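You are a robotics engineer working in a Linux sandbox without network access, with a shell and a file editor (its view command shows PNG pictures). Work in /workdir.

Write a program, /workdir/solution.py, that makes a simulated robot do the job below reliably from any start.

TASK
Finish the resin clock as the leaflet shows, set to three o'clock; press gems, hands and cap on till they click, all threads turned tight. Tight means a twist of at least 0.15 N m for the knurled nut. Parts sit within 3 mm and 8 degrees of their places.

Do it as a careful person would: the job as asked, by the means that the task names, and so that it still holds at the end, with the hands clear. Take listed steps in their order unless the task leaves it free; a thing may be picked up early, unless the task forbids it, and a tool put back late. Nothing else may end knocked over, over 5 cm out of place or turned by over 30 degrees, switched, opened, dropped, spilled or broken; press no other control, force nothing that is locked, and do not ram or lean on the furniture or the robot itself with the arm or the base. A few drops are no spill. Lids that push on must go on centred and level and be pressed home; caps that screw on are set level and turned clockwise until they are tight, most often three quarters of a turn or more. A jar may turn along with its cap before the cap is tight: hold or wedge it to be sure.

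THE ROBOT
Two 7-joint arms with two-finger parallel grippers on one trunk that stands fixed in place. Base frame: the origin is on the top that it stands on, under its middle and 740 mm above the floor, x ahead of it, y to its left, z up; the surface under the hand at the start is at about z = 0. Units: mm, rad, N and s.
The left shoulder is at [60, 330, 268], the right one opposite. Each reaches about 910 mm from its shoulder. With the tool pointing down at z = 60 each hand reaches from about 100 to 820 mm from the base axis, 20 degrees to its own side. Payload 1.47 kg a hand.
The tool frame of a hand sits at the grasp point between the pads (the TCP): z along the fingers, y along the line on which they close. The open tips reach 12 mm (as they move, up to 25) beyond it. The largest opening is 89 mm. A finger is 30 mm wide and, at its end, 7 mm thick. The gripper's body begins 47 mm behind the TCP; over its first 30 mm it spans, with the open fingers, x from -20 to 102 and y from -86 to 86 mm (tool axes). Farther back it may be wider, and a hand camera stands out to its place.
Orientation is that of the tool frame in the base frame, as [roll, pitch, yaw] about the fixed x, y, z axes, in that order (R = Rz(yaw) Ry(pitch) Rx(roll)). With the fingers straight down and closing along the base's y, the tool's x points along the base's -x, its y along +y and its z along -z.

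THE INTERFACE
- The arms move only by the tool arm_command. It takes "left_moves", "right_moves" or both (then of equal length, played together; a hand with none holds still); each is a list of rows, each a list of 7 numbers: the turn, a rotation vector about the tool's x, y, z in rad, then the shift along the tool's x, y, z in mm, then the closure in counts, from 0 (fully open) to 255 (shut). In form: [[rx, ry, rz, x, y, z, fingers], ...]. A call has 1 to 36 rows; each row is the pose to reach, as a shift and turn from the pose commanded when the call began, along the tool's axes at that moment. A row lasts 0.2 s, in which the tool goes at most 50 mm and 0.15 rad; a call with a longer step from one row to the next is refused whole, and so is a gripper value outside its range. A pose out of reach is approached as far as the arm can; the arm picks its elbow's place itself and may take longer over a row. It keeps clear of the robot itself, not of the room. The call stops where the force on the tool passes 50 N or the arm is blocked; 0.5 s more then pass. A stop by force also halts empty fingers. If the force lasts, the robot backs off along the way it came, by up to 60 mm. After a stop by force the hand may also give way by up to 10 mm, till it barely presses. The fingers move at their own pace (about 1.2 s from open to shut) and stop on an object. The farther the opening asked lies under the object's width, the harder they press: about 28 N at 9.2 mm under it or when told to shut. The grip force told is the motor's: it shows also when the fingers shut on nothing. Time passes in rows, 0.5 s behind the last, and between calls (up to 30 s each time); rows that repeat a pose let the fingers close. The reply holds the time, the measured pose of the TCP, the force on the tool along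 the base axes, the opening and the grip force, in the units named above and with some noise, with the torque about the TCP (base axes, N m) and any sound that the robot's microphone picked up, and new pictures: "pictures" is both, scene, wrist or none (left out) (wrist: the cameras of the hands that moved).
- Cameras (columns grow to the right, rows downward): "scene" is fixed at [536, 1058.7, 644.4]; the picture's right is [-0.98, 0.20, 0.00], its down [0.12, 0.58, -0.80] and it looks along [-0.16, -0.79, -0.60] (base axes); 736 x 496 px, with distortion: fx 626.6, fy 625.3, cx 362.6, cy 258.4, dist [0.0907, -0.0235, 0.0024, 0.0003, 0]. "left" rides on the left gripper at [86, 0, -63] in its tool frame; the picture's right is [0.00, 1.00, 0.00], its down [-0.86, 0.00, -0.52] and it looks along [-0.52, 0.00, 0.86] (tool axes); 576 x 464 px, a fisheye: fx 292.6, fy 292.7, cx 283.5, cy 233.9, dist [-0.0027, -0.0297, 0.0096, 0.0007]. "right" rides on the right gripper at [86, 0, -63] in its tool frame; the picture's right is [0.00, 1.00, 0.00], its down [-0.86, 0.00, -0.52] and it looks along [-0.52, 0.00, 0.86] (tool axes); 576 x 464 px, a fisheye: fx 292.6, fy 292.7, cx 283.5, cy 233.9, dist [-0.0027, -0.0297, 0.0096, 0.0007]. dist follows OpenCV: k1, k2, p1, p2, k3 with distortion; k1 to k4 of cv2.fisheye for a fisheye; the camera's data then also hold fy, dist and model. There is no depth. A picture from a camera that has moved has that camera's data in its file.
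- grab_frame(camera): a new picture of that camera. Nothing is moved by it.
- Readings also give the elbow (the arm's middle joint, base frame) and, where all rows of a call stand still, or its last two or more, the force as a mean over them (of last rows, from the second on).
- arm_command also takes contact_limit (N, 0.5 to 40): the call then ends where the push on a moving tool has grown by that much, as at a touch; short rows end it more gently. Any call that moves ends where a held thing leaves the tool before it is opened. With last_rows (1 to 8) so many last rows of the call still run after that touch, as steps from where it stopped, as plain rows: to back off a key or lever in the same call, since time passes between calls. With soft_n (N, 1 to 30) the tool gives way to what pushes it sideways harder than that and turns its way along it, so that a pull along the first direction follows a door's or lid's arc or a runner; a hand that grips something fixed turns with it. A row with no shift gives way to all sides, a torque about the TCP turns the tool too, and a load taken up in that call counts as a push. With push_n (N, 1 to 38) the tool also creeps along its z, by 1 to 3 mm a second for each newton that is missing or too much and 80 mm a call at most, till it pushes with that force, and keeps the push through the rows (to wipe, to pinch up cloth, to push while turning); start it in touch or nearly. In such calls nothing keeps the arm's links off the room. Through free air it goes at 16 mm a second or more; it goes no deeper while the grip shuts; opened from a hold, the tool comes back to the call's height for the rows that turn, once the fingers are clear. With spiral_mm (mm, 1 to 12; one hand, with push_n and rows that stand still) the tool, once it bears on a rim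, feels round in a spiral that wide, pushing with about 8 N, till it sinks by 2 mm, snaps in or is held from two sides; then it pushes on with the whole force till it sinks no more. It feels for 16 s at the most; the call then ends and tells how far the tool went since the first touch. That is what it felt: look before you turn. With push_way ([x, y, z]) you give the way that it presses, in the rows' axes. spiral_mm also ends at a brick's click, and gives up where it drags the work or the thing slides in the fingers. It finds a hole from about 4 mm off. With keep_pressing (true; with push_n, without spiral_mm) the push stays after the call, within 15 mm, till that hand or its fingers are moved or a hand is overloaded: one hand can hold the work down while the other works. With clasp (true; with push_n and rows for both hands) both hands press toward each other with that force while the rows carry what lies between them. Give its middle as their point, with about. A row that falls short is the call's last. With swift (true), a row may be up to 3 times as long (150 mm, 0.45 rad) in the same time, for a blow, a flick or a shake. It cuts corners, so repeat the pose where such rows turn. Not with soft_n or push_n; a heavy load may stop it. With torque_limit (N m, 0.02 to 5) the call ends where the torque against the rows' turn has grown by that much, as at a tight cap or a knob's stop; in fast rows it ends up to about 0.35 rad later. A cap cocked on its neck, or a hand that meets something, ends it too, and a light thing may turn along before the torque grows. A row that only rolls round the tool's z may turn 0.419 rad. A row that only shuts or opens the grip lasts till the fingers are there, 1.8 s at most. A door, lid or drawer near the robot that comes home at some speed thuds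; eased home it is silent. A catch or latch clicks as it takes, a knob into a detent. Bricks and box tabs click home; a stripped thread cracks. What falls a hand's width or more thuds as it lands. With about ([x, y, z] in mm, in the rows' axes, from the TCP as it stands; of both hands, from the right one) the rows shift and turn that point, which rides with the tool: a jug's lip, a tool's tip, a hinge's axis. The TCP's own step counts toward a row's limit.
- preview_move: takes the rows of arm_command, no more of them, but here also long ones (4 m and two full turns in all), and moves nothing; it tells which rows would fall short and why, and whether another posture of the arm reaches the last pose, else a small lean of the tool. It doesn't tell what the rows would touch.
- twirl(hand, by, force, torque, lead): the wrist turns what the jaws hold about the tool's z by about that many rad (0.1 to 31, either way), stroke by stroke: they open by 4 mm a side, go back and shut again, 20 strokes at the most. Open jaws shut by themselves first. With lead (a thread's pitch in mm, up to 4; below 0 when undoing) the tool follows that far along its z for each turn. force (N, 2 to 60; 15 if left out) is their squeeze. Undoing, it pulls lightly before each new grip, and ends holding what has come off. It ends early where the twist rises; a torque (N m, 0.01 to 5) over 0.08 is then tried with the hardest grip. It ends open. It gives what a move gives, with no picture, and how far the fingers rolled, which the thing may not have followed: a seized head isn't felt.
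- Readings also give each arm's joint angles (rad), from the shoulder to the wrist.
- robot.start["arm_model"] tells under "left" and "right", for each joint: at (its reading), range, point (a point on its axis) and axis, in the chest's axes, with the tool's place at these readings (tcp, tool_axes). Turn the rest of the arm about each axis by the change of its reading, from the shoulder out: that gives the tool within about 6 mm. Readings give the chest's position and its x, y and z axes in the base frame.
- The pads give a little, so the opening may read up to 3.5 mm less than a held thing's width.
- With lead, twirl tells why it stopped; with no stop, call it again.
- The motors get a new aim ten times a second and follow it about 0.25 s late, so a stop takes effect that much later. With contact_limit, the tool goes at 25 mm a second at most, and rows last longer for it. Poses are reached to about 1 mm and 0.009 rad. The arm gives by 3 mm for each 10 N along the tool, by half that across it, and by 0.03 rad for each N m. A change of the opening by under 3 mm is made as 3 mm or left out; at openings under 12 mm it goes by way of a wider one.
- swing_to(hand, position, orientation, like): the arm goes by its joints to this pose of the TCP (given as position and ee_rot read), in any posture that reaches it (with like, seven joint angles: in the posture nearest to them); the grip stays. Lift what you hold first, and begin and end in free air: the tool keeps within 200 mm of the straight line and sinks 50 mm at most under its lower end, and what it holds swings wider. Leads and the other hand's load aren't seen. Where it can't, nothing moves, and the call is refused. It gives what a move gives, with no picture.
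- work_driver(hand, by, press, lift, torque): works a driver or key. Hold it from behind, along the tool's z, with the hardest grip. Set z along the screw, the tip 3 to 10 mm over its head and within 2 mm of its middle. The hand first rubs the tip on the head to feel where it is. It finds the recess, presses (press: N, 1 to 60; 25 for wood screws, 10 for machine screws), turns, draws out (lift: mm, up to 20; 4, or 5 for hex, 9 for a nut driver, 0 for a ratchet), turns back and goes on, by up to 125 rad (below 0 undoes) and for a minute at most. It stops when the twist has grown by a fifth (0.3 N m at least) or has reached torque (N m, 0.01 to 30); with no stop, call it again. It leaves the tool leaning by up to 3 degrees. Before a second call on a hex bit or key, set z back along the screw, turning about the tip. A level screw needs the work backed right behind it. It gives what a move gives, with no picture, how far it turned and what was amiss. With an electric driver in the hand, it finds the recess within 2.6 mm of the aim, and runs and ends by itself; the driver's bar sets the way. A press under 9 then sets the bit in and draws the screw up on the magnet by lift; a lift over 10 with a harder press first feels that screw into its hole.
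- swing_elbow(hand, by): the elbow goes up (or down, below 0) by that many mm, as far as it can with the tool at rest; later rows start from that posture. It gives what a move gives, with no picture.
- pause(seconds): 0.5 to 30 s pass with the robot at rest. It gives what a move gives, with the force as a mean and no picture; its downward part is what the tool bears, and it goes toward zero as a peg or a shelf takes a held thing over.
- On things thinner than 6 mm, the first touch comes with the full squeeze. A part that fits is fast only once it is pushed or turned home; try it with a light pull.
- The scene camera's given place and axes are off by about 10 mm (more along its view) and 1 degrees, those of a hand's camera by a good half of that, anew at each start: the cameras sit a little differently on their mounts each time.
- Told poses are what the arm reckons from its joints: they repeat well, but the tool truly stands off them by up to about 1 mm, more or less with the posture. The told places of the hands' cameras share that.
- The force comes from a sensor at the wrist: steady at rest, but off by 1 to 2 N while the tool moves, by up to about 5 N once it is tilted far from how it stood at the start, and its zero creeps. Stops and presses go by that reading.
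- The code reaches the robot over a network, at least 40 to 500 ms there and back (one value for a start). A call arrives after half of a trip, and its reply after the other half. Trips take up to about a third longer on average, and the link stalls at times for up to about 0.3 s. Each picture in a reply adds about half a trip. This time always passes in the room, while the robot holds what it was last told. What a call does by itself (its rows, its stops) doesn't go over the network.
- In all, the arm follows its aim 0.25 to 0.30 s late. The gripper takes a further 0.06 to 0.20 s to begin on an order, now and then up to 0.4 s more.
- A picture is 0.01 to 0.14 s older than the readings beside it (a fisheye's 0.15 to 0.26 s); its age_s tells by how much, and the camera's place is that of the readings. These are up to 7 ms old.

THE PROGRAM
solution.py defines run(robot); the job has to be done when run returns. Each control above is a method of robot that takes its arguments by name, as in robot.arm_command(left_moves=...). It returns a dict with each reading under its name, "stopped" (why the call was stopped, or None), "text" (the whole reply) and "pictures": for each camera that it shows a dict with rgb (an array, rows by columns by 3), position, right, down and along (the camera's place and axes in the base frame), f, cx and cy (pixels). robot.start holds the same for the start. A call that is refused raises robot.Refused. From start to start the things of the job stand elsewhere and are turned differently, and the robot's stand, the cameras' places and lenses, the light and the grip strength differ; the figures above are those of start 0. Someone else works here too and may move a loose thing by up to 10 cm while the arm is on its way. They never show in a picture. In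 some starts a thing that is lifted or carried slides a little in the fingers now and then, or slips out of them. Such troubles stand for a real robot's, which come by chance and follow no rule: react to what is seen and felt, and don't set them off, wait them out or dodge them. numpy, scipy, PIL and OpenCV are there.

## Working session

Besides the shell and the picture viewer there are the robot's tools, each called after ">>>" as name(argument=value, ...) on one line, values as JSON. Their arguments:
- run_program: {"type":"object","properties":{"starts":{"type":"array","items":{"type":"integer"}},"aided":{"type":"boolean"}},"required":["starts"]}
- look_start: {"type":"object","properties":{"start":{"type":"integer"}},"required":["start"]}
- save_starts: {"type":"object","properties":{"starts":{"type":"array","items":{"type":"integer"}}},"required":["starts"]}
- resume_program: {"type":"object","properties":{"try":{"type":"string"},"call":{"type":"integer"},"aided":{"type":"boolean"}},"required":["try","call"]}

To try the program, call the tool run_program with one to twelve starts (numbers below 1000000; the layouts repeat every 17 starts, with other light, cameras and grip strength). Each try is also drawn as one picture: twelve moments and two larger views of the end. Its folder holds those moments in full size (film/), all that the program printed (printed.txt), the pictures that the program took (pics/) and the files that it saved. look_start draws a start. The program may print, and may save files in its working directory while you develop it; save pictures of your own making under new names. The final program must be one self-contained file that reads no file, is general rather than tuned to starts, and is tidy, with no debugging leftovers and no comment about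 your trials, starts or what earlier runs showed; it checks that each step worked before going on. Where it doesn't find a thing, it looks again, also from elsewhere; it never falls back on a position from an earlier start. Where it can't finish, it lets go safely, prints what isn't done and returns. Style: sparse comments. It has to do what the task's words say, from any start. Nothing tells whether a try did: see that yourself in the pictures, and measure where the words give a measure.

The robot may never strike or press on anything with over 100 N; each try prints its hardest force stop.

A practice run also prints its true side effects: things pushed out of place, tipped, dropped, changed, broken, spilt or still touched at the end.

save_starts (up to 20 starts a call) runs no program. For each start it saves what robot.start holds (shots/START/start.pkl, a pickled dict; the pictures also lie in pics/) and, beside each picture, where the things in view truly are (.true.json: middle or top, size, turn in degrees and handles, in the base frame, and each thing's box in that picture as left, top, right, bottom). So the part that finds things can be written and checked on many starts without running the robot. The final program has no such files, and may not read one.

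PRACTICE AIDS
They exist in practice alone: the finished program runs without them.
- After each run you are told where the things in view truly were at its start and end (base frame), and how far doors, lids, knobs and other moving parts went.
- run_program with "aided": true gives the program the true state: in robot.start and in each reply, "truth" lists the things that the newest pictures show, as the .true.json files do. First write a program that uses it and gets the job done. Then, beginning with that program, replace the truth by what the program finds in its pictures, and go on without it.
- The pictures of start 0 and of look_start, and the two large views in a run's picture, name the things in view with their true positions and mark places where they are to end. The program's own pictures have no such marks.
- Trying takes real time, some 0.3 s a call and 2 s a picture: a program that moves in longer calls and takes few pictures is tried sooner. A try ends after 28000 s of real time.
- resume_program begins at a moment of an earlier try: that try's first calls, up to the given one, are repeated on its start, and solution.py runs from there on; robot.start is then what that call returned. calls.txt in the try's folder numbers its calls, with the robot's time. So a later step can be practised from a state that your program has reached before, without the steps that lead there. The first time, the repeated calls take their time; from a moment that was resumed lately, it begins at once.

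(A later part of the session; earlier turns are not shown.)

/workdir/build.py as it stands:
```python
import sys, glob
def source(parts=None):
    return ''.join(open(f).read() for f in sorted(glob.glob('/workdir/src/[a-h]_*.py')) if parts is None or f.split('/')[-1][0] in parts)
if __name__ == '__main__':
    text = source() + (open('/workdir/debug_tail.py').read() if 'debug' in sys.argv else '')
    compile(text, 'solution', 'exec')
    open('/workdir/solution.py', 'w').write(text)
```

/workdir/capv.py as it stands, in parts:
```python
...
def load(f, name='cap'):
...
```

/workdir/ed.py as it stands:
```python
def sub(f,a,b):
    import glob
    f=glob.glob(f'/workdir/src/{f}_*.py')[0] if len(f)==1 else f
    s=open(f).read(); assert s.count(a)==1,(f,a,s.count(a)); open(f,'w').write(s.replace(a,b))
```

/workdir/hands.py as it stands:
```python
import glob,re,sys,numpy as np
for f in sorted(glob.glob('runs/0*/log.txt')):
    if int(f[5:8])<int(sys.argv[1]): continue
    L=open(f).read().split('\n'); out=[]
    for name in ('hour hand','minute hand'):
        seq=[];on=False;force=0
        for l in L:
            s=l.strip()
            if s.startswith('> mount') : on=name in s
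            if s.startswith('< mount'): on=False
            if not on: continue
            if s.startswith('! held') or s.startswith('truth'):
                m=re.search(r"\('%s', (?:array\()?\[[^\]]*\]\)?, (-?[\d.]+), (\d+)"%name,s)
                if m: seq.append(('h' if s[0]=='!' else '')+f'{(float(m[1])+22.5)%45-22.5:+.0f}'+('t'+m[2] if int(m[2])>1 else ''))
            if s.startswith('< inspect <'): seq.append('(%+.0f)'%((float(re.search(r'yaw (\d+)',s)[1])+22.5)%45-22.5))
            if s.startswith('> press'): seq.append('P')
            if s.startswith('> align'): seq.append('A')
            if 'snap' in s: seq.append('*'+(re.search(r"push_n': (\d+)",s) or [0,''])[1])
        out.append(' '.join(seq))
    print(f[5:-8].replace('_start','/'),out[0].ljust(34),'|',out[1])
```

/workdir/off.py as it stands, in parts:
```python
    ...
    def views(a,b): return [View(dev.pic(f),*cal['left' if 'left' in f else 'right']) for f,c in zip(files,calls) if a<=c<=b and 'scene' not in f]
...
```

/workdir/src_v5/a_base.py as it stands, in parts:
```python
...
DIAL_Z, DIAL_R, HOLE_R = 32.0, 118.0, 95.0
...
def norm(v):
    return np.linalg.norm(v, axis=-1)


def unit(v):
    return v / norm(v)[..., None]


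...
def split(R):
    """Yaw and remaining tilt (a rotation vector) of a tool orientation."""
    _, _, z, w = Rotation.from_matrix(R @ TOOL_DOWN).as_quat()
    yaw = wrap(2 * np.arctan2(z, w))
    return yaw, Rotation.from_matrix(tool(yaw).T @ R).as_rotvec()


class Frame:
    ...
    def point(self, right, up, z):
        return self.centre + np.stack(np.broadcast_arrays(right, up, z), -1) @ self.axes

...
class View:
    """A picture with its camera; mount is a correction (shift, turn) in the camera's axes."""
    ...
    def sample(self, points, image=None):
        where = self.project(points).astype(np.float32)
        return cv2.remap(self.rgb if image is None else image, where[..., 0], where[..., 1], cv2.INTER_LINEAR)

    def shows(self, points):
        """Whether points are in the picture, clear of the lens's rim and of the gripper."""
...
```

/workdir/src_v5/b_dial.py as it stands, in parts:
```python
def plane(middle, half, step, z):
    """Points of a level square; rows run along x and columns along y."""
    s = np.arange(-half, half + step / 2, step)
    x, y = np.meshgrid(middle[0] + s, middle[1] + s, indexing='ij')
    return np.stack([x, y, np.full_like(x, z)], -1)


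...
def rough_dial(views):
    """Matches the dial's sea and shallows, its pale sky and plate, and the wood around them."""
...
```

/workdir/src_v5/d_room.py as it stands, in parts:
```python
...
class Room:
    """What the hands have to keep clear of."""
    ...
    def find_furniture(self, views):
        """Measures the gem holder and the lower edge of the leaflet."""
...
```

>>> run_program(starts=[65,49,64,600,601,602,603,604,605,606], aided=true)

```text
start 65: the program ran to its end; ended at 1678 s after 823 calls; force stops 0; side effects: none; picture: runs/058_start65/film.png
truly, at the start (base frame, mm): pink rosette middle [447.0, -459.0, 4.0], turned -25.0 degrees; red gem middle [231.0, -111.0, 11.0], turned -16.0 degrees; red gem middle [102.0, -106.0, 11.0], turned 53.0 degrees; black gem middle [489.0, -59.0, 11.0], turned -179.0 degrees; orange gem middle [147.0, -19.0, 11.0], turned -131.0 degrees; orange gem middle [159.0, -135.0, 11.0], turned 107.0 degrees; black gem middle [507.0, 46.0, 11.0], turned -33.0 degrees; green gem middle [270.0, 141.0, 11.0], turned -44.0 degrees; green gem middle [476.0, -103.0, 11.0], turned 18.0 degrees; black gem middle [529.0, 124.0, 11.0], turned -128.0 degrees; purple gem middle [446.0, -16.0, 11.0], turned 11.0 degrees; purple gem middle [436.0, -82.0, 11.0], turned -121.0 degrees; black gem middle [160.0, -231.0, 11.0], turned -120.0 degrees; knurled nut middle [261.0, -478.0, 5.0], turned -56.0 degrees; hour hand middle [178.0, -553.0, 5.0], turned 97.0 degrees; minute hand middle [399.0, -634.0, 5.0], turned -20.0 degrees
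truly, at the end (base frame, mm): pink rosette middle [361.0, -270.0, 36.0], turned 133.0 degrees; red gem middle [405.0, -354.0, 35.0], turned 163.0 degrees; red gem middle [441.0, -320.0, 35.0], turned -112.0 degrees; black gem middle [357.0, -365.0, 35.0], turned -75.0 degrees; orange gem middle [310.0, -351.0, 35.0], turned -73.0 degrees; orange gem middle [276.0, -315.0, 35.0], turned -75.0 degrees; black gem middle [265.0, -267.0, 35.0], turned 161.0 degrees; green gem middle [315.0, -186.0, 35.0], turned 164.0 degrees; green gem middle [279.0, -220.0, 35.0], turned 151.0 degrees; black gem middle [363.0, -175.0, 35.0], turned 81.0 degrees; purple gem middle [444.0, -225.0, 35.0], turned 176.0 degrees; purple gem middle [410.0, -189.0, 35.0], turned -3.0 degrees; black gem middle [455.0, -273.0, 35.0], turned 74.0 degrees; knurled nut middle [360.0, -270.0, 44.0], turned 60.0 degrees; hour hand middle [361.0, -294.0, 56.0], turned -89.0 degrees; minute hand middle [396.0, -271.0, 65.0], turned -91.0 degrees
events swing+ swing- swing+ calls 698 1462s

start 49: the program ran to its end; ended at 1584 s after 761 calls; force stops 0; side effects: none; picture: runs/058_start49/film.png
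truly, at the start (base frame, mm): pink rosette middle [141.0, -152.0, 4.0], turned -44.0 degrees; red gem middle [516.0, 78.0, 11.0], turned 143.0 degrees; red gem middle [676.0, 274.0, 11.0], turned 92.0 degrees; black gem middle [359.0, 335.0, 11.0], turned 16.0 degrees; orange gem middle [542.0, 187.0, 11.0], turned -165.0 degrees; orange gem middle [196.0, 250.0, 11.0], turned 54.0 degrees; black gem middle [595.0, 196.0, 11.0], turned -51.0 degrees; green gem middle [292.0, 361.0, 11.0], turned -42.0 degrees; green gem middle [758.0, 330.0, 11.0], turned 175.0 degrees; black gem middle [720.0, 224.0, 11.0], turned 1.0 degrees; purple gem middle [613.0, 428.0, 11.0], turned -1.0 degrees; purple gem middle [643.0, 318.0, 11.0], turned 6.0 degrees; black gem middle [242.0, 404.0, 11.0], turned 136.0 degrees; knurled nut middle [239.0, -89.0, 5.0], turned 97.0 degrees; hour hand middle [173.0, -69.0, 5.0], turned -101.0 degrees; minute hand middle [92.0, 100.0, 5.0], turned 5.0 degrees
truly, at the end (base frame, mm): pink rosette middle [347.0, 120.0, 36.0], turned 1.0 degrees; red gem middle [321.0, 29.0, 35.0], turned -20.0 degrees; red gem middle [370.0, 28.0, 35.0], turned -165.0 degrees; black gem middle [413.0, 52.0, 35.0], turned 106.0 degrees; orange gem middle [256.0, 146.0, 35.0], turned -74.0 degrees; orange gem middle [255.0, 97.0, 35.0], turned 39.0 degrees; black gem middle [279.0, 54.0, 35.0], turned 53.0 degrees; green gem middle [373.0, 212.0, 35.0], turned 80.0 degrees; green gem middle [324.0, 212.0, 35.0], turned 161.0 degrees; black gem middle [415.0, 186.0, 35.0], turned 136.0 degrees; purple gem middle [438.0, 94.0, 35.0], turned 60.0 degrees; purple gem middle [439.0, 144.0, 35.0], turned 21.0 degrees; black gem middle [281.0, 188.0, 35.0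], turned 90.0 degrees; knurled nut middle [347.0, 120.0, 44.0], turned -111.0 degrees; hour hand middle [330.0, 103.0, 56.0], turned -136.0 degrees; minute hand middle [371.0, 93.0, 65.0], turned -138.0 degrees
events swing+ calls 642 1363s

start 64: the program ran to its end; ended at 2226 s after 994 calls; force stops 0; side effects: none; picture: runs/058_start64/film.png
truly, at the start (base frame, mm): pink rosette middle [165.0, 12.0, 4.0], turned -163.0 degrees; red gem middle [703.0, 314.0, 11.0], turned -98.0 degrees; red gem middle [366.0, 368.0, 11.0], turned 60.0 degrees; black gem middle [253.0, 391.0, 11.0], turned 102.0 degrees; orange gem middle [473.0, 421.0, 11.0], turned -4.0 degrees; orange gem middle [620.0, 277.0, 8.0], turned 115.0 degrees; black gem middle [605.0, 228.0, 11.0], turned -154.0 degrees; green gem middle [653.0, 303.0, 11.0], turned -4.0 degrees; green gem middle [791.0, 398.0, 11.0], turned -17.0 degrees; black gem middle [602.0, 549.0, 11.0], turned 56.0 degrees; purple gem middle [401.0, 409.0, 11.0], turned 66.0 degrees; purple gem middle [368.0, 497.0, 11.0], turned 45.0 degrees; black gem middle [337.0, 400.0, 11.0], turned 179.0 degrees; knurled nut middle [265.0, 99.0, 5.0], turned -116.0 degrees; hour hand middle [37.0, 170.0, 5.0], turned -92.0 degrees; minute hand middle [283.0, 5.0, 5.0], turned 21.0 degrees
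truly, at the end (base frame, mm): pink rosette middle [417.0, 191.0, 36.0], turned -137.0 degrees; red gem middle [439.0, 99.0, 35.0], turned 6.0 degrees; red gem middle [390.0, 100.0, 35.0], turned 163.0 degrees; black gem middle [348.0, 126.0, 35.0], turned 54.0 degrees; orange gem middle [325.0, 169.0, 35.0], turned -132.0 degrees; orange gem middle [326.0, 218.0, 35.0], turned 49.0 degrees; black gem middle [486.0, 256.0, 35.0], turned -21.0 degrees; green gem middle [444.0, 282.0, 35.0], turned 130.0 degrees; green gem middle [395.0, 283.0, 35.0], turned -3.0 degrees; black gem middle [352.0, 260.0, 35.0], turned 158.0 degrees; purple gem middle [510.0, 213.0, 35.0], turned 173.0 degrees; purple gem middle [508.0, 164.0, 35.0], turned 133.0 degrees; black gem middle [483.0, 122.0, 35.0], turned -93.0 degrees; knurled nut middle [417.0, 191.0, 44.0], turned 48.0 degrees; hour hand middle [400.0, 174.0, 56.0], turned -135.0 degrees; minute hand middle [442.0, 165.0, 65.0], turned -136.0 degrees
events set_down set_down set_down set_down swing+ set_down swing+ set_down set_down press- calls 839 1828s

start 600: the program ran to its end; ended at 1588 s after 896 calls; force stops 0; side effects: none; picture: runs/058_start600/film.png
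truly, at the start (base frame, mm): pink rosette middle [352.0, -555.0, 4.0], turned -79.0 degrees; red gem middle [137.0, -26.0, 11.0], turned 105.0 degrees; red gem middle [504.0, -80.0, 11.0], turned 36.0 degrees; black gem middle [457.0, 13.0, 11.0], turned 177.0 degrees; orange gem middle [239.0, 249.0, 11.0], turned 64.0 degrees; orange gem middle [175.0, -122.0, 11.0], turned -150.0 degrees; black gem middle [404.0, 204.0, 12.0], turned -112.0 degrees; green gem middle [113.0, -108.0, 11.0], turned 3.0 degrees; green gem middle [162.0, 43.0, 11.0], turned 43.0 degrees; black gem middle [469.0, 141.0, 11.0], turned -150.0 degrees; purple gem middle [304.0, 250.0, 11.0], turned -83.0 degrees; purple gem middle [480.0, 59.0, 11.0], turned 45.0 degrees; black gem middle [508.0, -126.0, 11.0], turned -164.0 degrees; knurled nut middle [231.0, -464.0, 5.0], turned 152.0 degrees; hour hand middle [468.0, -497.0, 5.0], turned 76.0 degrees; minute hand middle [334.0, -475.0, 5.0], turned 118.0 degrees
truly, at the end (base frame, mm): pink rosette middle [360.0, -171.0, 36.0], turned 88.0 degrees; red gem middle [441.0, -220.0, 35.0], turned -91.0 degrees; red gem middle [405.0, -254.0, 35.0], turned -115.0 degrees; black gem middle [357.0, -265.0, 35.0], turned 10.0 degrees; orange gem middle [276.0, -215.0, 35.0], turned -89.0 degrees; orange gem middle [310.0, -251.0, 35.0], turned 40.0 degrees; black gem middle [363.0, -75.0, 35.0], turned -92.0 degrees; green gem middle [279.0, -120.0, 35.0], turned -133.0 degrees; green gem middle [315.0, -86.0, 35.0], turned 147.0 degrees; black gem middle [265.0, -167.0, 35.0], turned 70.0 degrees; purple gem middle [444.0, -125.0, 35.0], turned 125.0 degrees; purple gem middle [410.0, -89.0, 35.0], turned -107.0 degrees; black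 gem middle [455.0, -173.0, 35.0], turned 44.0 degrees; knurled nut middle [360.0, -170.0, 44.0], turned 1.0 degrees; hour hand middle [360.0, -194.0, 56.0], turned -90.0 degrees; minute hand middle [396.0, -171.0, 65.0], turned -91.0 degrees
events take- set_down set_down swing+ set_down calls 755 1422s

start 601: the program ran to its end; ended at 1978 s after 1028 calls; force stops 0; side effects: none; picture: runs/058_start601/film.png
truly, at the start (base frame, mm): pink rosette middle [454.0, -386.0, 4.0], turned -63.0 degrees; red gem middle [165.0, 38.0, 11.0], turned 106.0 degrees; red gem middle [461.0, 153.0, 11.0], turned 39.0 degrees; black gem middle [204.0, 1.0, 11.0], turned 100.0 degrees; orange gem middle [204.0, 134.0, 11.0], turned -24.0 degrees; orange gem middle [199.0, -64.0, 11.0], turned -126.0 degrees; black gem middle [391.0, 253.0, 11.0], turned -78.0 degrees; green gem middle [162.0, -128.0, 11.0], turned -64.0 degrees; green gem middle [506.0, 102.0, 11.0], turned 122.0 degrees; black gem middle [442.0, 15.0, 11.0], turned 168.0 degrees; purple gem middle [458.0, 81.0, 9.0], turned -86.0 degrees; purple gem middle [574.0, 184.0, 11.0], turned -75.0 degrees; black gem middle [155.0, -19.0, 11.0], turned -166.0 degrees; knurled nut middle [163.0, -230.0, 5.0], turned -78.0 degrees; hour hand middle [348.0, -435.0, 5.0], turned 166.0 degrees; minute hand middle [260.0, -393.0, 5.0], turned 134.0 degrees
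truly, at the end (base frame, mm): pink rosette middle [360.0, -170.0, 36.0], turned 91.0 degrees; red gem middle [409.0, -251.0, 35.0], turned -177.0 degrees; red gem middle [443.0, -216.0, 35.0], turned 158.0 degrees; black gem middle [359.0, -75.0, 35.0], turned -139.0 degrees; orange gem middle [314.0, -253.0, 35.0], turned 171.0 degrees; orange gem middle [279.0, -218.0, 35.0], turned 85.0 degrees; black gem middle [362.0, -265.0, 35.0], turned 118.0 degrees; green gem middle [278.0, -123.0, 35.0], turned 162.0 degrees; green gem middle [312.0, -88.0, 35.0], turned 156.0 degrees; black gem middle [455.0, -169.0, 35.0], turned 4.0 degrees; purple gem middle [442.0, -121.0, 35.0], turned -179.0 degrees; purple gem middle [407.0, -87.0, 35.0], turned -119.0 degrees; black gem middle [265.0, -171.0, 35.0], turned -61.0 degrees; knurled nut middle [360.0, -170.0, 44.0], turned -156.0 degrees; hour hand middle [359.0, -194.0, 56.0], turned -92.0 degrees; minute hand middle [396.0, -170.0, 65.0], turned -90.0 degrees
events swing+ search take- set_down swing- swing+ set_down set_down swing+ set_down swing- swing+ set_down set_down calls 869 1622s

start 602: the program ran to its end; ended at 1695 s after 814 calls; force stops 0; side effects: none; picture: runs/058_start602/film.png
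truly, at the start (base frame, mm): pink rosette middle [318.0, 366.0, 4.0], turned -157.0 degrees; red gem middle [360.0, 343.0, 11.0], turned -5.0 degrees; red gem middle [681.0, 268.0, 11.0], turned 131.0 degrees; black gem middle [388.0, 393.0, 11.0], turned 69.0 degrees; orange gem middle [603.0, 471.0, 17.0], turned 87.0 degrees; orange gem middle [731.0, 282.0, 11.0], turned 127.0 degrees; black gem middle [629.0, 262.0, 11.0], turned 64.0 degrees; green gem middle [331.0, 461.0, 11.0], turned 110.0 degrees; green gem middle [574.0, 244.0, 11.0], turned -80.0 degrees; black gem middle [763.0, 401.0, 11.0], turned 134.0 degrees; purple gem middle [693.0, 347.0, 11.0], turned -16.0 degrees; purple gem middle [591.0, 149.0, 11.0], turned -161.0 degrees; black gem middle [773.0, 343.0, 11.0], turned -90.0 degrees; knurled nut middle [192.0, -61.0, 5.0], turned 129.0 degrees; hour hand middle [291.0, 57.0, 5.0], turned -71.0 degrees; minute hand middle [112.0, 166.0, 5.0], turned 163.0 degrees
truly, at the end (base frame, mm): pink rosette middle [417.0, 191.0, 36.0], turned -46.0 degrees; red gem middle [390.0, 100.0, 35.0], turned 10.0 degrees; red gem middle [439.0, 99.0, 35.0], turned -126.0 degrees; black gem middle [348.0, 126.0, 35.0], turned 157.0 degrees; orange gem middle [326.0, 218.0, 35.0], turned 145.0 degrees; orange gem middle [325.0, 169.0, 35.0], turned -130.0 degrees; black gem middle [483.0, 122.0, 35.0], turned 168.0 degrees; green gem middle [444.0, 282.0, 35.0], turned -146.0 degrees; green gem middle [395.0, 283.0, 35.0], turned 54.0 degrees; black gem middle [352.0, 260.0, 35.0], turned 118.0 degrees; purple gem middle [510.0, 213.0, 35.0], turned 103.0 degrees; purple gem middle [508.0, 164.0, 35.0], turned 62.0 degrees; black gem middle [486.0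, 256.0, 35.0], turned 29.0 degrees; knurled nut middle [417.0, 191.0, 44.0], turned -87.0 degrees; hour hand middle [400.0, 175.0, 56.0], turned -137.0 degrees; minute hand middle [442.0, 165.0, 65.0], turned -137.0 degrees
events swing+ set_down calls 690 1472s

start 603: the program ran to its end; ended at 1348 s after 771 calls; force stops 0; side effects: none; picture: runs/058_start603/film.png
truly, at the start (base frame, mm): pink rosette middle [428.0, -443.0, 4.0], turned -27.0 degrees; red gem middle [124.0, 120.0, 11.0], turned -12.0 degrees; red gem middle [224.0, -280.0, 11.0], turned -160.0 degrees; black gem middle [315.0, 52.0, 11.0], turned -173.0 degrees; orange gem middle [361.0, 13.0, 11.0], turned -20.0 degrees; orange gem middle [334.0, -17.0, 11.0], turned 96.0 degrees; black gem middle [142.0, -193.0, 11.0], turned 135.0 degrees; green gem middle [319.0, -334.0, 11.0], turned -111.0 degrees; green gem middle [245.0, -147.0, 11.0], turned -131.0 degrees; black gem middle [173.0, -224.0, 11.0], turned -167.0 degrees; purple gem middle [137.0, -86.0, 11.0], turned 33.0 degrees; purple gem middle [186.0, -168.0, 11.0], turned -39.0 degrees; black gem middle [263.0, 113.0, 11.0], turned -108.0 degrees; knurled nut middle [569.0, -270.0, 5.0], turned 41.0 degrees; hour hand middle [587.0, -532.0, 5.0], turned -143.0 degrees; minute hand middle [625.0, -350.0, 5.0], turned 161.0 degrees
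truly, at the end (base frame, mm): pink rosette middle [410.0, -184.0, 36.0], turned 134.0 degrees; red gem middle [503.0, -161.0, 35.0], turned 167.0 degrees; red gem middle [502.0, -210.0, 35.0], turned -11.0 degrees; black gem middle [476.0, -252.0, 35.0], turned 21.0 degrees; orange gem middle [384.0, -275.0, 35.0], turned 174.0 degrees; orange gem middle [433.0, -276.0, 35.0], turned 64.0 degrees; black gem middle [342.0, -249.0, 35.0], turned 103.0 degrees; green gem middle [319.0, -157.0, 35.0], turned 53.0 degrees; green gem middle [318.0, -206.0, 35.0], turned -87.0 degrees; black gem middle [479.0, -118.0, 35.0], turned 133.0 degrees; purple gem middle [437.0, -92.0, 35.0], turned -119.0 degrees; purple gem middle [388.0, -91.0, 35.0], turned -55.0 degrees; black gem middle [345.0, -115.0, 35.0], turned 101.0 degrees; knurled nut middle [410.0, -184.0, 44.0], turned -142.0 degrees; hour hand middle [427.0, -201.0, 56.0], turned -45.0 degrees; minute hand middle [435.0, -158.0, 65.0], turned -44.0 degrees
events  calls 649 1210s

start 604: the program ran to its end; ended at 1566 s after 826 calls; force stops 0; side effects: none; picture: runs/058_start604/film.png
truly, at the start (base frame, mm): pink rosette middle [541.0, -586.0, 4.0], turned -74.0 degrees; red gem middle [67.0, 76.0, 11.0], turned 45.0 degrees; red gem middle [297.0, 28.0, 11.0], turned 40.0 degrees; black gem middle [351.0, 5.0, 11.0], turned -42.0 degrees; orange gem middle [189.0, -271.0, 11.0], turned 35.0 degrees; orange gem middle [203.0, 101.0, 11.0], turned -45.0 degrees; black gem middle [168.0, -194.0, 11.0], turned 121.0 degrees; green gem middle [405.0, -43.0, 11.0], turned 170.0 degrees; green gem middle [264.0, 133.0, 11.0], turned -64.0 degrees; black gem middle [112.0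, -135.0, 11.0], turned -139.0 degrees; purple gem middle [164.0, -301.0, 11.0], turned -179.0 degrees; purple gem middle [269.0, -121.0, 11.0], turned -79.0 degrees; black gem middle [335.0, -37.0, 11.0], turned 145.0 degrees; knurled nut middle [577.0, -443.0, 5.0], turned 134.0 degrees; hour hand middle [302.0, -539.0, 5.0], turned 76.0 degrees; minute hand middle [566.0, -317.0, 5.0], turned 109.0 degrees
truly, at the end (base frame, mm): pink rosette middle [375.0, -219.0, 36.0], turned 90.0 degrees; red gem middle [467.0, -245.0, 35.0], turned 44.0 degrees; red gem middle [467.0, -196.0, 35.0], turned -141.0 degrees; black gem middle [443.0, -153.0, 35.0], turned 166.0 degrees; orange gem middle [349.0, -310.0, 35.0], turned -44.0 degrees; orange gem middle [399.0, -311.0, 35.0], turned 134.0 degrees; black gem middle [307.0, -285.0, 35.0], turned 165.0 degrees; green gem middle [283.0, -242.0, 35.0], turned -70.0 degrees; green gem middle [284.0, -193.0, 35.0], turned 145.0 degrees; black gem middle [309.0, -151.0, 35.0], turned 175.0 degrees; purple gem middle [401.0, -128.0, 35.0], turned -132.0 degrees; purple gem middle [352.0, -127.0, 35.0], turned -5.0 degrees; black gem middle [441.0, -287.0, 35.0], turned -37.0 degrees; knurled nut middle [375.0, -219.0, 44.0], turned -65.0 degrees; hour hand middle [392.0, -236.0, 56.0], turned -46.0 degrees; minute hand middle [401.0, -194.0, 65.0], turned -46.0 degrees
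events swing+ calls 700 1406s

start 605: the program ran to its end; ended at 2070 s after 1018 calls; force stops 1, the hardest at 50 N; side effects: none; picture: runs/058_start605/film.png
truly, at the start (base frame, mm): pink rosette middle [504.0, -558.0, 4.0], turned -90.0 degrees; red gem middle [315.0, 84.0, 11.0], turned 81.0 degrees; red gem middle [396.0, 62.0, 11.0], turned -19.0 degrees; black gem middle [234.0, 109.0, 11.0], turned -172.0 degrees; orange gem middle [70.0, 106.0, 11.0], turned 92.0 degrees; orange gem middle [354.0, -22.0, 11.0], turned 122.0 degrees; black gem middle [194.0, -66.0, 17.0], turned -29.0 degrees; green gem middle [184.0, -250.0, 11.0], turned 88.0 degrees; green gem middle [262.0, -129.0, 11.0], turned 34.0 degrees; black gem middle [94.0, -170.0, 11.0], turned 134.0 degrees; purple gem middle [310.0, -35.0, 11.0], turned -4.0 degrees; purple gem middle [281.0, 22.0, 11.0], turned -150.0 degrees; black gem middle [267.0, -365.0, 11.0], turned 25.0 degrees; knurled nut middle [608.0, -470.0, 5.0], turned 145.0 degrees; hour hand middle [720.0, -484.0, 5.0], turned 65.0 degrees; minute hand middle [611.0, -313.0, 5.0], turned 74.0 degrees
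truly, at the end (base frame, mm): pink rosette middle [375.0, -218.0, 36.0], turned 43.0 degrees; red gem middle [467.0, -195.0, 35.0], turned -100.0 degrees; red gem middle [466.0, -244.0, 35.0], turned 55.0 degrees; black gem middle [443.0, -152.0, 35.0], turned -142.0 degrees; orange gem middle [349.0, -310.0, 35.0], turned -104.0 degrees; orange gem middle [399.0, -311.0, 35.0], turned 135.0 degrees; black gem middle [307.0, -285.0, 35.0], turned 168.0 degrees; green gem middle [283.0, -193.0, 35.0], turned 56.0 degrees; green gem middle [283.0, -242.0, 35.0], turned 77.0 degrees; black gem middle [441.0, -287.0, 35.0], turned 74.0 degrees; purple gem middle [401.0, -127.0, 35.0], turned -156.0 degrees; purple gem middle [351.0, -127.0, 35.0], turned 59.0 degrees; black gem middle [309.0, -151.0, 35.0], turned 50.0 degrees; knurled nut middle [375.0, -219.0, 44.0], turned 123.0 degrees; hour hand middle [392.0, -236.0, 56.0], turned -45.0 degrees; minute hand middle [400.0, -193.0, 65.0], turned -45.0 degrees
events search take- set_down swing- swing+ set_down swing- swing+ set_down insert- search recover mount align align calls 845 1757s

start 606: the program ran to its end; ended at 1594 s after 888 calls; force stops 0; side effects: none; picture: runs/058_start606/film.png
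truly, at the start (base frame, mm): pink rosette middle [547.0, -402.0, 4.0], turned -93.0 degrees; red gem middle [481.0, 9.0, 11.0], turned -79.0 degrees; red gem middle [338.0, -66.0, 11.0], turned 31.0 degrees; black gem middle [462.0, 134.0, 11.0], turned -33.0 degrees; orange gem middle [85.0, -93.0, 11.0], turned -160.0 degrees; orange gem middle [189.0, 133.0, 11.0], turned -13.0 degrees; black gem middle [181.0, 78.0, 11.0], turned 68.0 degrees; green gem middle [352.0, 194.0, 11.0], turned -174.0 degrees; green gem middle [69.0, -46.0, 11.0], turned -179.0 degrees; black gem middle [443.0, -35.0, 11.0], turned -4.0 degrees; purple gem middle [69.0, -139.0, 11.0], turned 126.0 degrees; purple gem middle [405.0, 112.0, 11.0], turned 44.0 degrees; black gem middle [470.0, 207.0, 11.0], turned 95.0 degrees; knurled nut middle [361.0, -549.0, 5.0], turned -69.0 degrees; hour hand middle [300.0, -564.0, 5.0], turned -38.0 degrees; minute hand middle [142.0, -164.0, 5.0], turned 42.0 degrees
truly, at the end (base frame, mm): pink rosette middle [311.0, -220.0, 36.0], turned 90.0 degrees; red gem middle [358.0, -302.0, 35.0], turned 101.0 degrees; red gem middle [393.0, -267.0, 35.0], turned 151.0 degrees; black gem middle [310.0, -125.0, 35.0], turned -167.0 degrees; orange gem middle [263.0, -302.0, 35.0], turned -102.0 degrees; orange gem middle [228.0, -268.0, 35.0], turned 92.0 degrees; black gem middle [216.0, -220.0, 35.0], turned 172.0 degrees; green gem middle [263.0, -138.0, 35.0], turned 51.0 degrees; green gem middle [228.0, -173.0, 35.0], turned -75.0 degrees; black gem middle [406.0, -220.0, 35.0], turned -170.0 degrees; purple gem middle [393.0, -172.0, 35.0], turned -68.0 degrees; purple gem middle [358.0, -138.0, 35.0], turned -105.0 degrees; black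 gem middle [311.0, -315.0, 35.0], turned -86.0 degrees; knurled nut middle [311.0, -220.0, 44.0], turned 127.0 degrees; hour hand middle [311.0, -244.0, 56.0], turned -90.0 degrees; minute hand middle [347.0, -220.0, 65.0], turned -90.0 degrees
events set_down calls 748 1362s
```

```bash
cd /workdir; python3 hands.py 58; grep -n "force on the tool\|passed" runs/058_start605/log.txt | cut -c1-260; n=$(grep -n "passed" runs/058_start605/log.txt | head -1 | cut -d: -f1); sed -n "$((n-14)),$((n+6))p" runs/058_start605/log.txt | cut -c1-200; for d in runs/058_*; do echo $d $(grep -c "heard: snap" $d/log.txt) $(grep -c "rose to the torque" $d/log.txt); done
```

```text
058/49 h-1 (+1) -1 P *30 (+1) -1          | h+0 (+0) -1t5 P *30 (-3) -3
058/600 h-1 (+1) -1 P *14 (+0) +0          | h+0 (+0) -1t5 P *38 (+0) -1
058/601 h-2 (-2) -2 P *22 (-1) -2          | h+0 (+1) +0t5 P *22 (+1) +0
058/602 h-1 (-1) -2 P *14 (-1) -2          | h+1 (-1) -2t5 P *22 (-2) -2
058/603 h+1 (+0) +0 P *14 (+1) +0          | h+0 (+1) +1t5 P *14 (+1) +1
058/604 h-1 (+0) -1 P *14 (+1) -1          | h+0 (-2) -2t5 P *22 (-1) -1
058/605 h+8 (+9) +9 A (+1) +0 P *22 (+2) +0 | h+5 (+5) +6t5 A (+0) +1t5 P *22 (+0) +0
058/606 h+0 (+2) +0 P *14 (+2) +0          | h+1 (+0) +0t5 P *30 (+0) +0
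058/64 h+0 (+0) +0 P *22 (+0) +0          | h+0 (+0) +0t5 P *30 (-1) -1
058/65 h+0 (+2) +1 P *14 (+2) +1          | h-1 (+0) +0t5 P *22 (-1) -1
1235:      . #764 1899 r  {'push_n': 22} [ 374.  -217.1   60.7] F [0.2 0.1 0.3] g 10.0 q [-0.6 -0.3  1.   2.7  0.4  0.7  0.8] e80 heard: snap stopped in row 5 (right hand): the force on the tool passed its limit at 50 N (the readings are from after the stop); 
      . #755 1882 r   [ 400.6 -245.7   41.8] F [-0.3  0.8  0.3] g 28.8 q [-0.7 -0.1  1.   2.7  0.2  0.6  0.9]
      . #756 1884 r   [ 401.2 -244.9   91.9] F [-0.2  0.5  0.3] g 28.8 q [-0.6 -0.3  0.9  2.6  0.4  0.8  0.7] e76
    < align None [1600s]
    > inspect #756 r hour hand at 3
      . #757 1886 r   [ 374.4 -219.2  124.8] F [-0.4  0.3 -0.1] g 28.8 q [-0.5 -0.5  0.8  2.6  0.5  0.9  0.8] e112
      . #758 1887 r  {'pictures': 'wrist'} [ 374.3 -219.6  124.9] F [-0.1  0.3  0.1] g 28.8 q [-0.5 -0.5  0.8  2.6  0.5  0.9  0.8] e111
    < inspect <hour hand [ 372.6 -217.1   55.5] yaw 316 tilt 0 fl 51 m 0.00 s 0 mg 0> [1602s]
       truth [('pink rosette', [374.0, -218.0, 36.0], 43.0, 0), ('knurled nut', [375.0, -219.0, 44.0], 123.0, 0), ('hour hand', [391.0, -236.0, 57.0], -45.0, 0)]
    > press #758 r hour hand at 3 [ 372.6 -217.1   55.5]
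      . #759 1889 r   [ 372.3 -216.5   82. ] F [-0.3  0.6  0.6] g 9.6 q [-0.5 -0.4  0.9  2.7  0.5  0.8  0.8] e93
      . #760 1890 r   [ 373.4 -217.5   82.1] F [0.1 0.7 0.4] g 9.6 q [-0.5 -0.4  0.9  2.7  0.5  0.8  0.8] e94
      . #761 1891 r   [ 372.5 -216.8   82.2] F [0.  0.6 0.1] g 9.6 q [-0.5 -0.4  0.9  2.7  0.5  0.8  0.8] e93
      . #762 1896 r  {'contact_limit': 4.0} [ 373.  -217.9   61.5] F [-0.6  0.8  0.9] g 9.6 q [-0.6 -0.3  1.   2.7  0.4  0.7  0.8] e81 TOUCH
      . #763 1898 r  {'push_n': 14} [ 373.9 -217.1   61.1] F [-4.7 -0.8 14.1] g 10.3 q [-0.6 -0.3  1.   2.7  0.4  0.7  0.8] e81
      . #764 1899 r  {'push_n': 22} [ 374.  -217.1   60.7] F [0.2 0.1 0.3] g 10.0 q [-0.6 -0.3  1.   2.7  0.4  0.7  0.8] e80 heard: snap stopped in row 5 (right hand): the force on the tool passed its
      . #765 1901 r   [ 374.6 -216.8   68. ] F [-0.2  0.4  0.2] g 10.3 q [-0.6 -0.3  1.   2.7  0.4  0.7  0.8] e85
      . #766 1903 r   [ 374.5 -216.8   67.9] F [ 0.   0.3 -0.2] g 30.4 q [-0.6 -0.3  1.   2.7  0.4  0.7  0.8] e85
      . #767 1904 r   [ 374.9 -216.7   97.8] F [0.  0.2 0.1] g 30.4 q [-0.5 -0.4  0.9  2.7  0.5  0.8  0.8] e102
    < press True [1617s]
    > inspect #767 r hour hand at 3
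      . #768 1906 r   [ 374.  -219.   125.2] F [-0.3  0.2  0.3] g 30.4 q [-0.5 -0.5  0.8  2.6  0.5  0.9  0.8] e112
runs/058_start49 15 1
runs/058_start600 15 1
runs/058_start601 15 1
runs/058_start602 15 1
runs/058_start603 15 1
runs/058_start604 15 1
runs/058_start605 15 1
runs/058_start606 15 1
runs/058_start64 15 1
runs/058_start65 15 1
```

View /workdir/runs/058_start605/film.png

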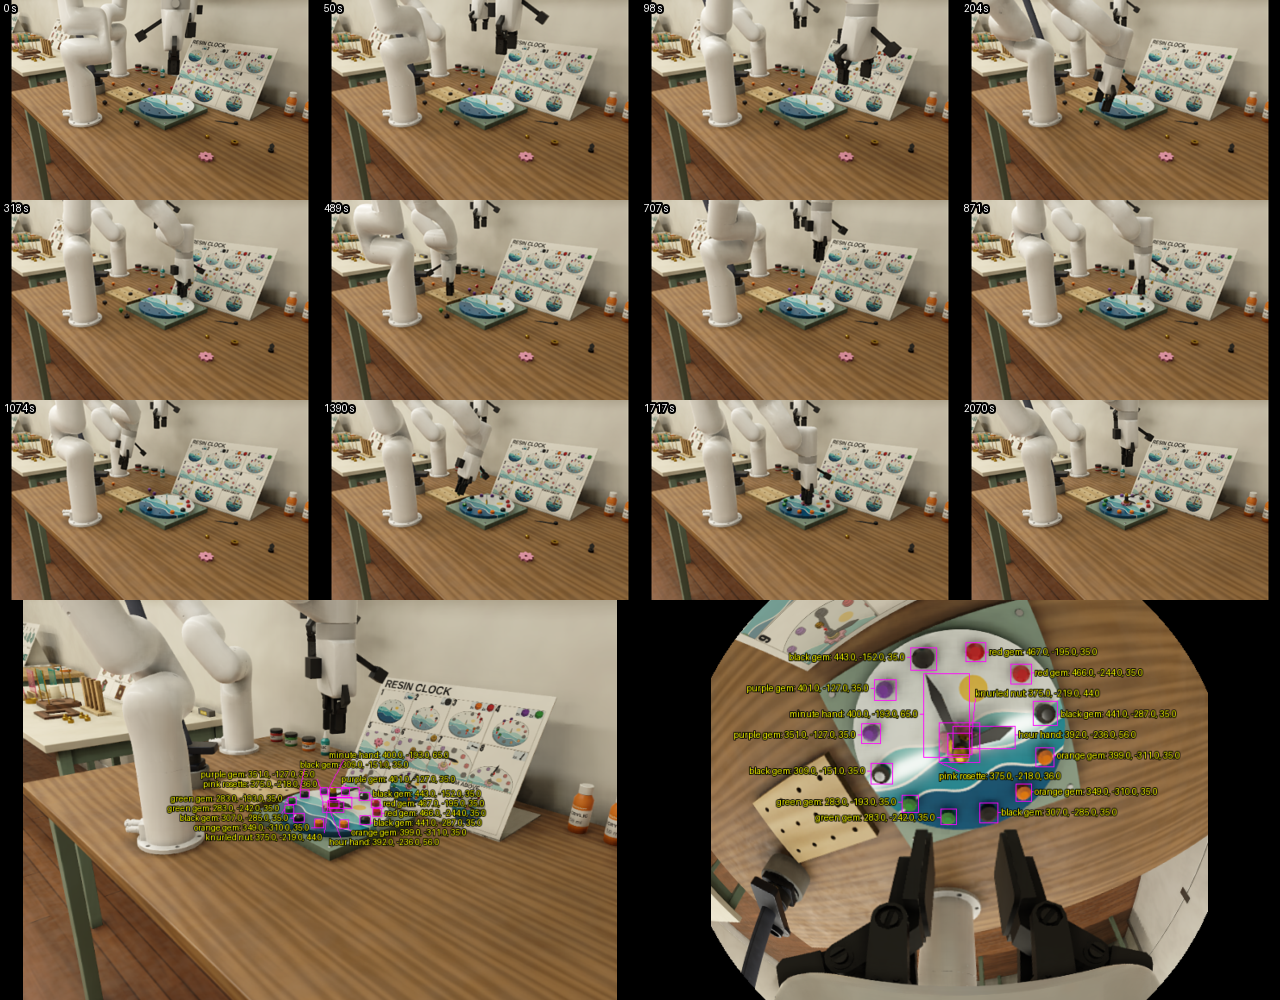

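```bash
cd /workdir; python3 - <<'E'
import ast, collections, build
text = build.source(); tree = ast.parse(text)
loads = collections.Counter(n.id for n in ast.walk(tree) if isinstance(n, ast.Name) and isinstance(n.ctx, ast.Load))
attrs = collections.Counter(n.attr for n in ast.walk(tree) if isinstance(n, ast.Attribute) and isinstance(n.ctx, ast.Load))
for n in tree.body:
    if isinstance(n, (ast.Import, ast.ImportFrom)):
        for a in n.names:
            if not loads[a.asname or a.name]: print('import', a.name)
    if isinstance(n, (ast.FunctionDef, ast.ClassDef)) and not loads[n.name]: print('def', n.name)
    if isinstance(n, ast.Assign):
        for t in ast.walk(n):
            if isinstance(t, ast.Name) and isinstance(t.ctx, ast.Store) and not loads[t.id]: print('const', t.id)
for c in ast.walk(tree):
    if isinstance(c, ast.ClassDef):
        for f in c.body:
            if isinstance(f, ast.FunctionDef) and not attrs[f.name] and f.name != '__init__': print('method', c.name, f.name)
    if isinstance(c, ast.Attribute) and isinstance(c.ctx, ast.Store) and not attrs[c.attr]: print('attr', c.attr)
    if isinstance(c, ast.FunctionDef):
        l = {n.id for n in ast.walk(c) if isinstance(n, ast.Name) and isinstance(n.ctx, ast.Load)}
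        s = {n.id for n in ast.walk(c) if isinstance(n, ast.Name) and isinstance(n.ctx, ast.Store)} | {a.arg for a in c.args.args}
        u = s - l - {'_', 'self'}
        if u: print('local', c.name, u)
lines = text.split('\n')
print(len(lines), max(map(len, lines)), sum(len(l) > 130 for l in lines), sum(len(l) > 120 for l in lines))
print([l.strip() for l in lines if '#' in l])
E
```

```text
import minimize
def run
local mount {'attempt'}
1583 142 7 37
["CAMERA = np.array([86.0, 0.0, -88.0])  # in the tool's axes, from between the fingertips", 'TIP = 25.0  # from the TCP to the fingertips', 'RIGHTS_ITSELF = 0.5  # a tilt from which a squat part falls onto its foot', "# The nut's faces look alike, so it is taken to lie the way it was left.", "# A hand can't be turned once it has clicked, so it is pressed home only after a look."]
```

```bash
cd /workdir; python3 - <<'E'
from ed import sub
sub('a', "from scipy.optimize import least_squares, minimize", "from scipy.optimize import least_squares")
sub('g', "        for attempt in range(0 if index is None else 2):", "        for _ in range(0 if index is None else 2):")
import build
for i, l in enumerate(build.source().split('\n')):
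    if len(l) > 124: print(len(l), l)
E
ls runs/058_start605/film runs/058_start605 | head -40; ls runs/058_start605/pics | wc -l; python3 -c "
from PIL import Image; import glob
print([Image.open(f).size for f in sorted(glob.glob('/workdir/runs/058_start605/film/*'))][:3])"
```

```text
129                 cv2.polylines(view.blank, [corners], True, 1, int(1 + 2 * margin * self.focal[0] / norm(piece.mean(0) - self.p)))
139         rise = np.arcsin(reach[2] / span) + np.arccos(np.clip((UPPER_ARM ** 2 + span ** 2 - FOREARM ** 2) / (2 * UPPER_ARM * span), -1, 1))
129         now, plain = self.read('joint angles'), [-side * bearing(self.tip - self.shoulder), -0.33, 0, 2.27, 0, 1.2, side * twist]
138         joints = [root, root + 62 * heading(out + np.pi / 2), self.elbow(tip, R) if pose else self.read('elbow'), self.wrist(tip, R), tip]
128             spin = min((short + k * 2 * np.pi * short / (norm(short) + 1e-9) for k in (0, -1, 1)), key=lambda v: norm(v - spin))
126     'clock': [(151, 163, 152), (116, 130, 116), (66, 76, 62), (122, 186, 191), (42, 143, 165), (28, 89, 128), (54, 109, 139)],
130         self.rests = [(tilt, 0.0) for tilt in np.radians(tilts)] + [(np.pi / 2, np.pi / 2), (np.pi / 2, -np.pi / 2)] * self.bladed
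128     return Kind(name, 'black', [lathe((8, 0), (8, 9)), slab(1.5, *outline)], 16, 4.5, 2.0, (0, overturned), around(36), outline)
125            for slope, rows in ((0, 3), (np.pi / 3, 5)) for up in 30 + 60 * np.arange(rows) for right in range(-175, 176, 70)]
126         return Part(self.kind, *(self.middle + (self.R - attitude(self.yaw, tilt)) @ far_end)[:2], self.yaw, tilt, self.floor)
125         self.own, self.glint, self.evidence, self.shade = (np.float32(a * self.shown) for a in (own, glint, evidence, shade))
125                 cv2.fillPoly(mask, cells[hull.simplices[(facing > 0) & (2 * facing * normals[:, 2] > sight[2])]], 2, shift=4)
142             400 - q[..., 1], 920 - np.abs(q[..., 0] + 40), box(q, [-900, 305, -50], [900, 500, 130]), box(q, [455, 215, -50], [900, 500, 60]),
134             box(q, [-900, 160, 680], [900, 500, 900]), post(points, [0, 0], 50, -50, 70), box(points, [-100, -27, 70], [72, 27, 108]),
131         self.leaflet = match(views, plane(self.dial.point(0, 180, 0), 330, 2.0, 0), paper, edge, 244, yaws[10:-10]) or self.leaflet
126         points = np.array([np.vstack([tip + spheres[:, :3] @ R.T, arm.wrist(tip, R), arm.elbow(tip, R)]) for tip, R in poses])
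135         for angle, reach, twist in itertools.product(SIDE[arm.side] * np.radians(np.arange(-60, 141, 10)), (280, 400), (-1.5, 0, 1.5)):
128         lanes = np.vstack([arm.spheres((at_height(place, 60), TOOL_DOWN))[:, :3] for place in (*places, self.room.dial.centre)])
129         self.score = 5 * (self.depth - part.kind.depth) - 0.8 * abs(across) - 4 * self.fall * (2 if part.kind.height > 15 else 1)
129     for yaw, way, across in itertools.product(part.yaw + around(16 if np.sin(part.tilt) < 0.01 else 1), (1, -1), range(-12, 13)):
130         """How the load could lie after a change of lean, the poses for that and their scores; if handy, for the next grip too."""
132             parts.append(Part(kind, *place[:2], bearing(axes[:, 2] if np.sin(tilt) > 0.01 else axes[:, 0] * np.cos(tilt)), tilt, 0))
125         room = np.minimum(self.room.clearance(arm, poses, kind.width + 14)[0], self.room.access(arm, poses, kind.width + 14))
129         poses = [(part.middle + 18 * way + 5 * UP, tool(part.yaw + side * np.pi / 2)) for way, side in zip(ways, (1, -1, 1, -1))]
runs/058_start605:
calls.txt
cases.pkl
film
film.png
log.txt
pics
printed.txt
solution.py

runs/058_start605/film:
00_0s.png
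01_50s.png
02_98s.png
03_204s.png
04_318s.png
05_489s.png
06_707s.png
07_871s.png
08_1074s.png
09_1390s.png
10_1717s.png
11_2070s.png
322
[(640, 400), (640, 400), (640, 400)]
```

```bash
cd /workdir; python3 - <<'E'
import glob, re, json, pickle, numpy as np, cv2, build
ns = {}; exec(build.source('abcd'), ns); globals().update(ns)
from PIL import Image
seen = {}
for d in sorted(glob.glob('runs/05[678]_*'))[::-1] + sorted(glob.glob('runs/045_*')):
    s = int(d.split('start')[1]); seen.setdefault(s % 17, d)
print(len(seen))
tiles = []
for k in sorted(seen):
    im = cv2.imread(glob.glob(seen[k] + '/film/11_*')[0]) if glob.glob(seen[k] + '/film/11_*') else None
    im = cv2.imread(glob.glob(seen[k] + '/film/00_*')[0])
    tiles.append(im)
print(sorted(seen))
cv2.imwrite('v/leaf_all.png', np.vstack([np.hstack([cv2.resize(t, (320, 200), interpolation=cv2.INTER_AREA) for t in (tiles + [tiles[0] * 0] * 5)[r * 5:r * 5 + 5]]) for r in range(4)]))
E
```

```text
17
[0, 1, 2, 3, 4, 5, 6, 7, 8, 9, 10, 11, 12, 13, 14, 15, 16]
```

View /workdir/v/leaf_all.png

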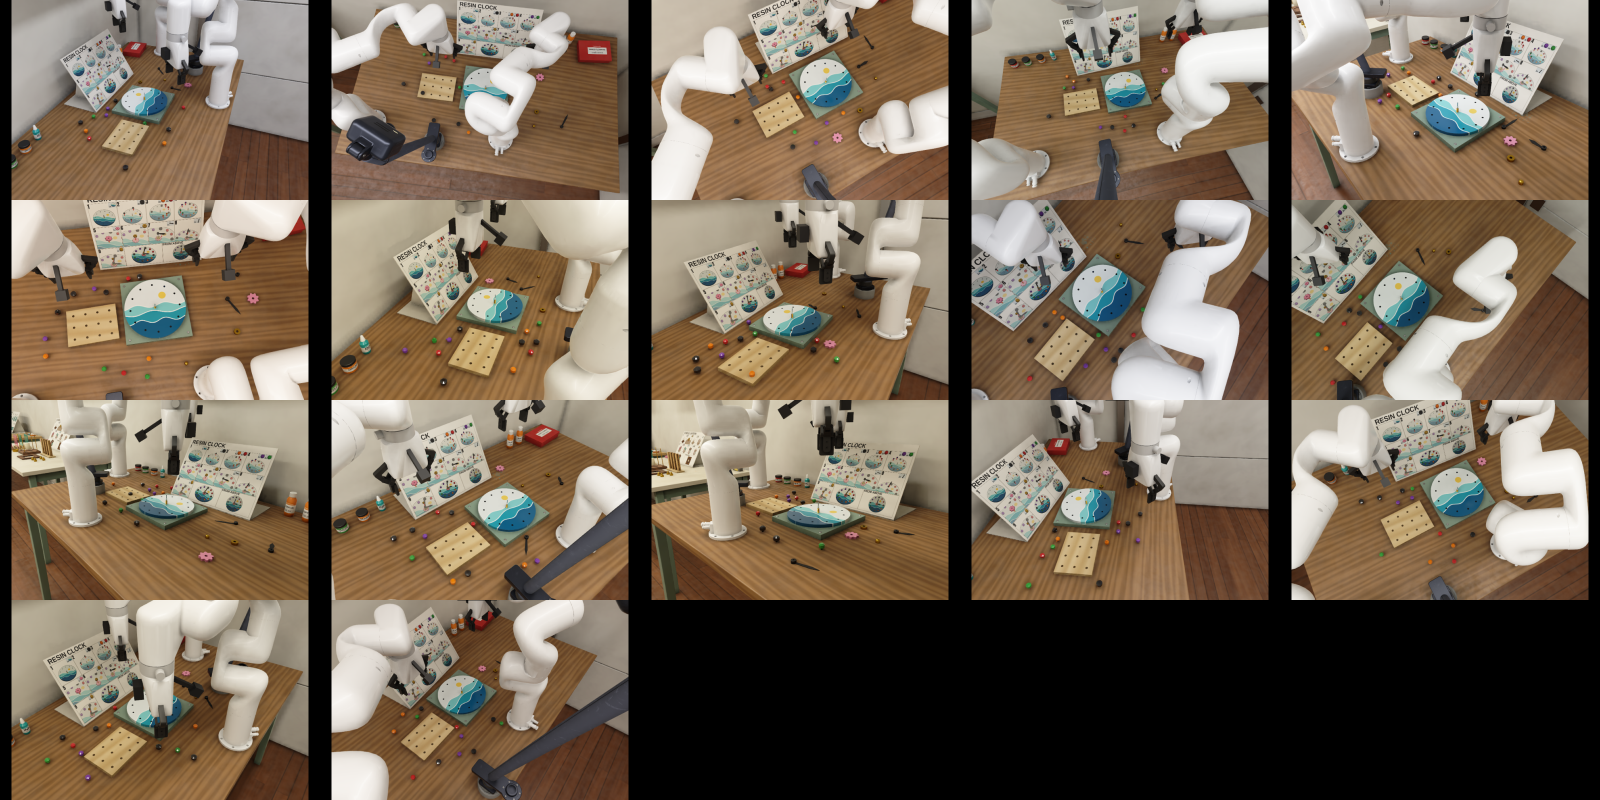

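```bash
cd /workdir; ls runs/058_start605/pics | head -8; cat runs/058_start605/pics/$(ls runs/058_start605/pics | grep right.json | head -1); echo; cat > t23.py <<'E'
import glob, json, numpy as np, cv2, build, re
ns = {}; exec(build.source('abcd'), ns); globals().update(ns)
seen = {}
for d in sorted(glob.glob('runs/05[678]_*'))[::-1] + sorted(glob.glob('runs/045_*')):
    s = int(d.split('start')[1]); seen.setdefault(s % 17, d)
tiles = []
for k in sorted(seen):
    d = seen[k]; views = []
    for f in sorted(glob.glob(d + '/pics/*.png'))[:40]:
        if 'scene' in f: continue
        j = json.load(open(f[:-4] + '.json')); j['rgb'] = cv2.imread(f)[..., ::-1].copy()
        views.append(View(j))
    dial = rough_dial(views[:14])
    sky = plane(dial.point(-35, 60, 0), 15, 3.0, DIAL_Z)
    bal = 210 / np.median(np.vstack([v.sample(sky)[v.shows(sky)] for v in views[2:14]]), 0)
    for v in views: v.balance = bal
    room = Room([], dial); room.find_furniture(views[2:22])
    u, w = np.meshgrid(np.linspace(-210, 210, 420), np.linspace(297, 0, 297))
    pts = room.leaflet.point(u, w * 0.5, w * 0.866)
    n = room.leaflet.axes.T @ [0, -0.866, 0.5]
    def q(v):
        s = v.p - pts[148, 210]
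        return v.shows(pts[::8, ::8]).mean() * (unit(s) @ n) / norm(s) ** .5
    v = max(views, key=q)
    tiles.append(np.uint8(np.clip(v.sample(pts) * bal, 0, 255))[..., ::-1])
tiles += [tiles[0] * 0] * 3
cv2.imwrite('v/leaf_rect.png', np.vstack([np.hstack(tiles[r * 4:r * 4 + 4]) for r in range(5)]))
E
python3 t23.py
```

```text
000_left.json
000_left.png
000_right.json
000_right.png
000_scene.json
000_scene.png
013_left.json
013_left.png
{"position": [312.9, -501.6, 331.9], "right": [-0.0002, 1.0, 0.0016], "down": [0.8561, -0.0007, 0.5169], "along": [0.5169, 0.0014, -0.8561], "f": 292.6, "cx": 283.5, "cy": 233.9, "fy": 292.7, "dist": [-0.0027, -0.0297, 0.0096, 0.0007], "model": "fisheye", "age_s": 0.2}
```

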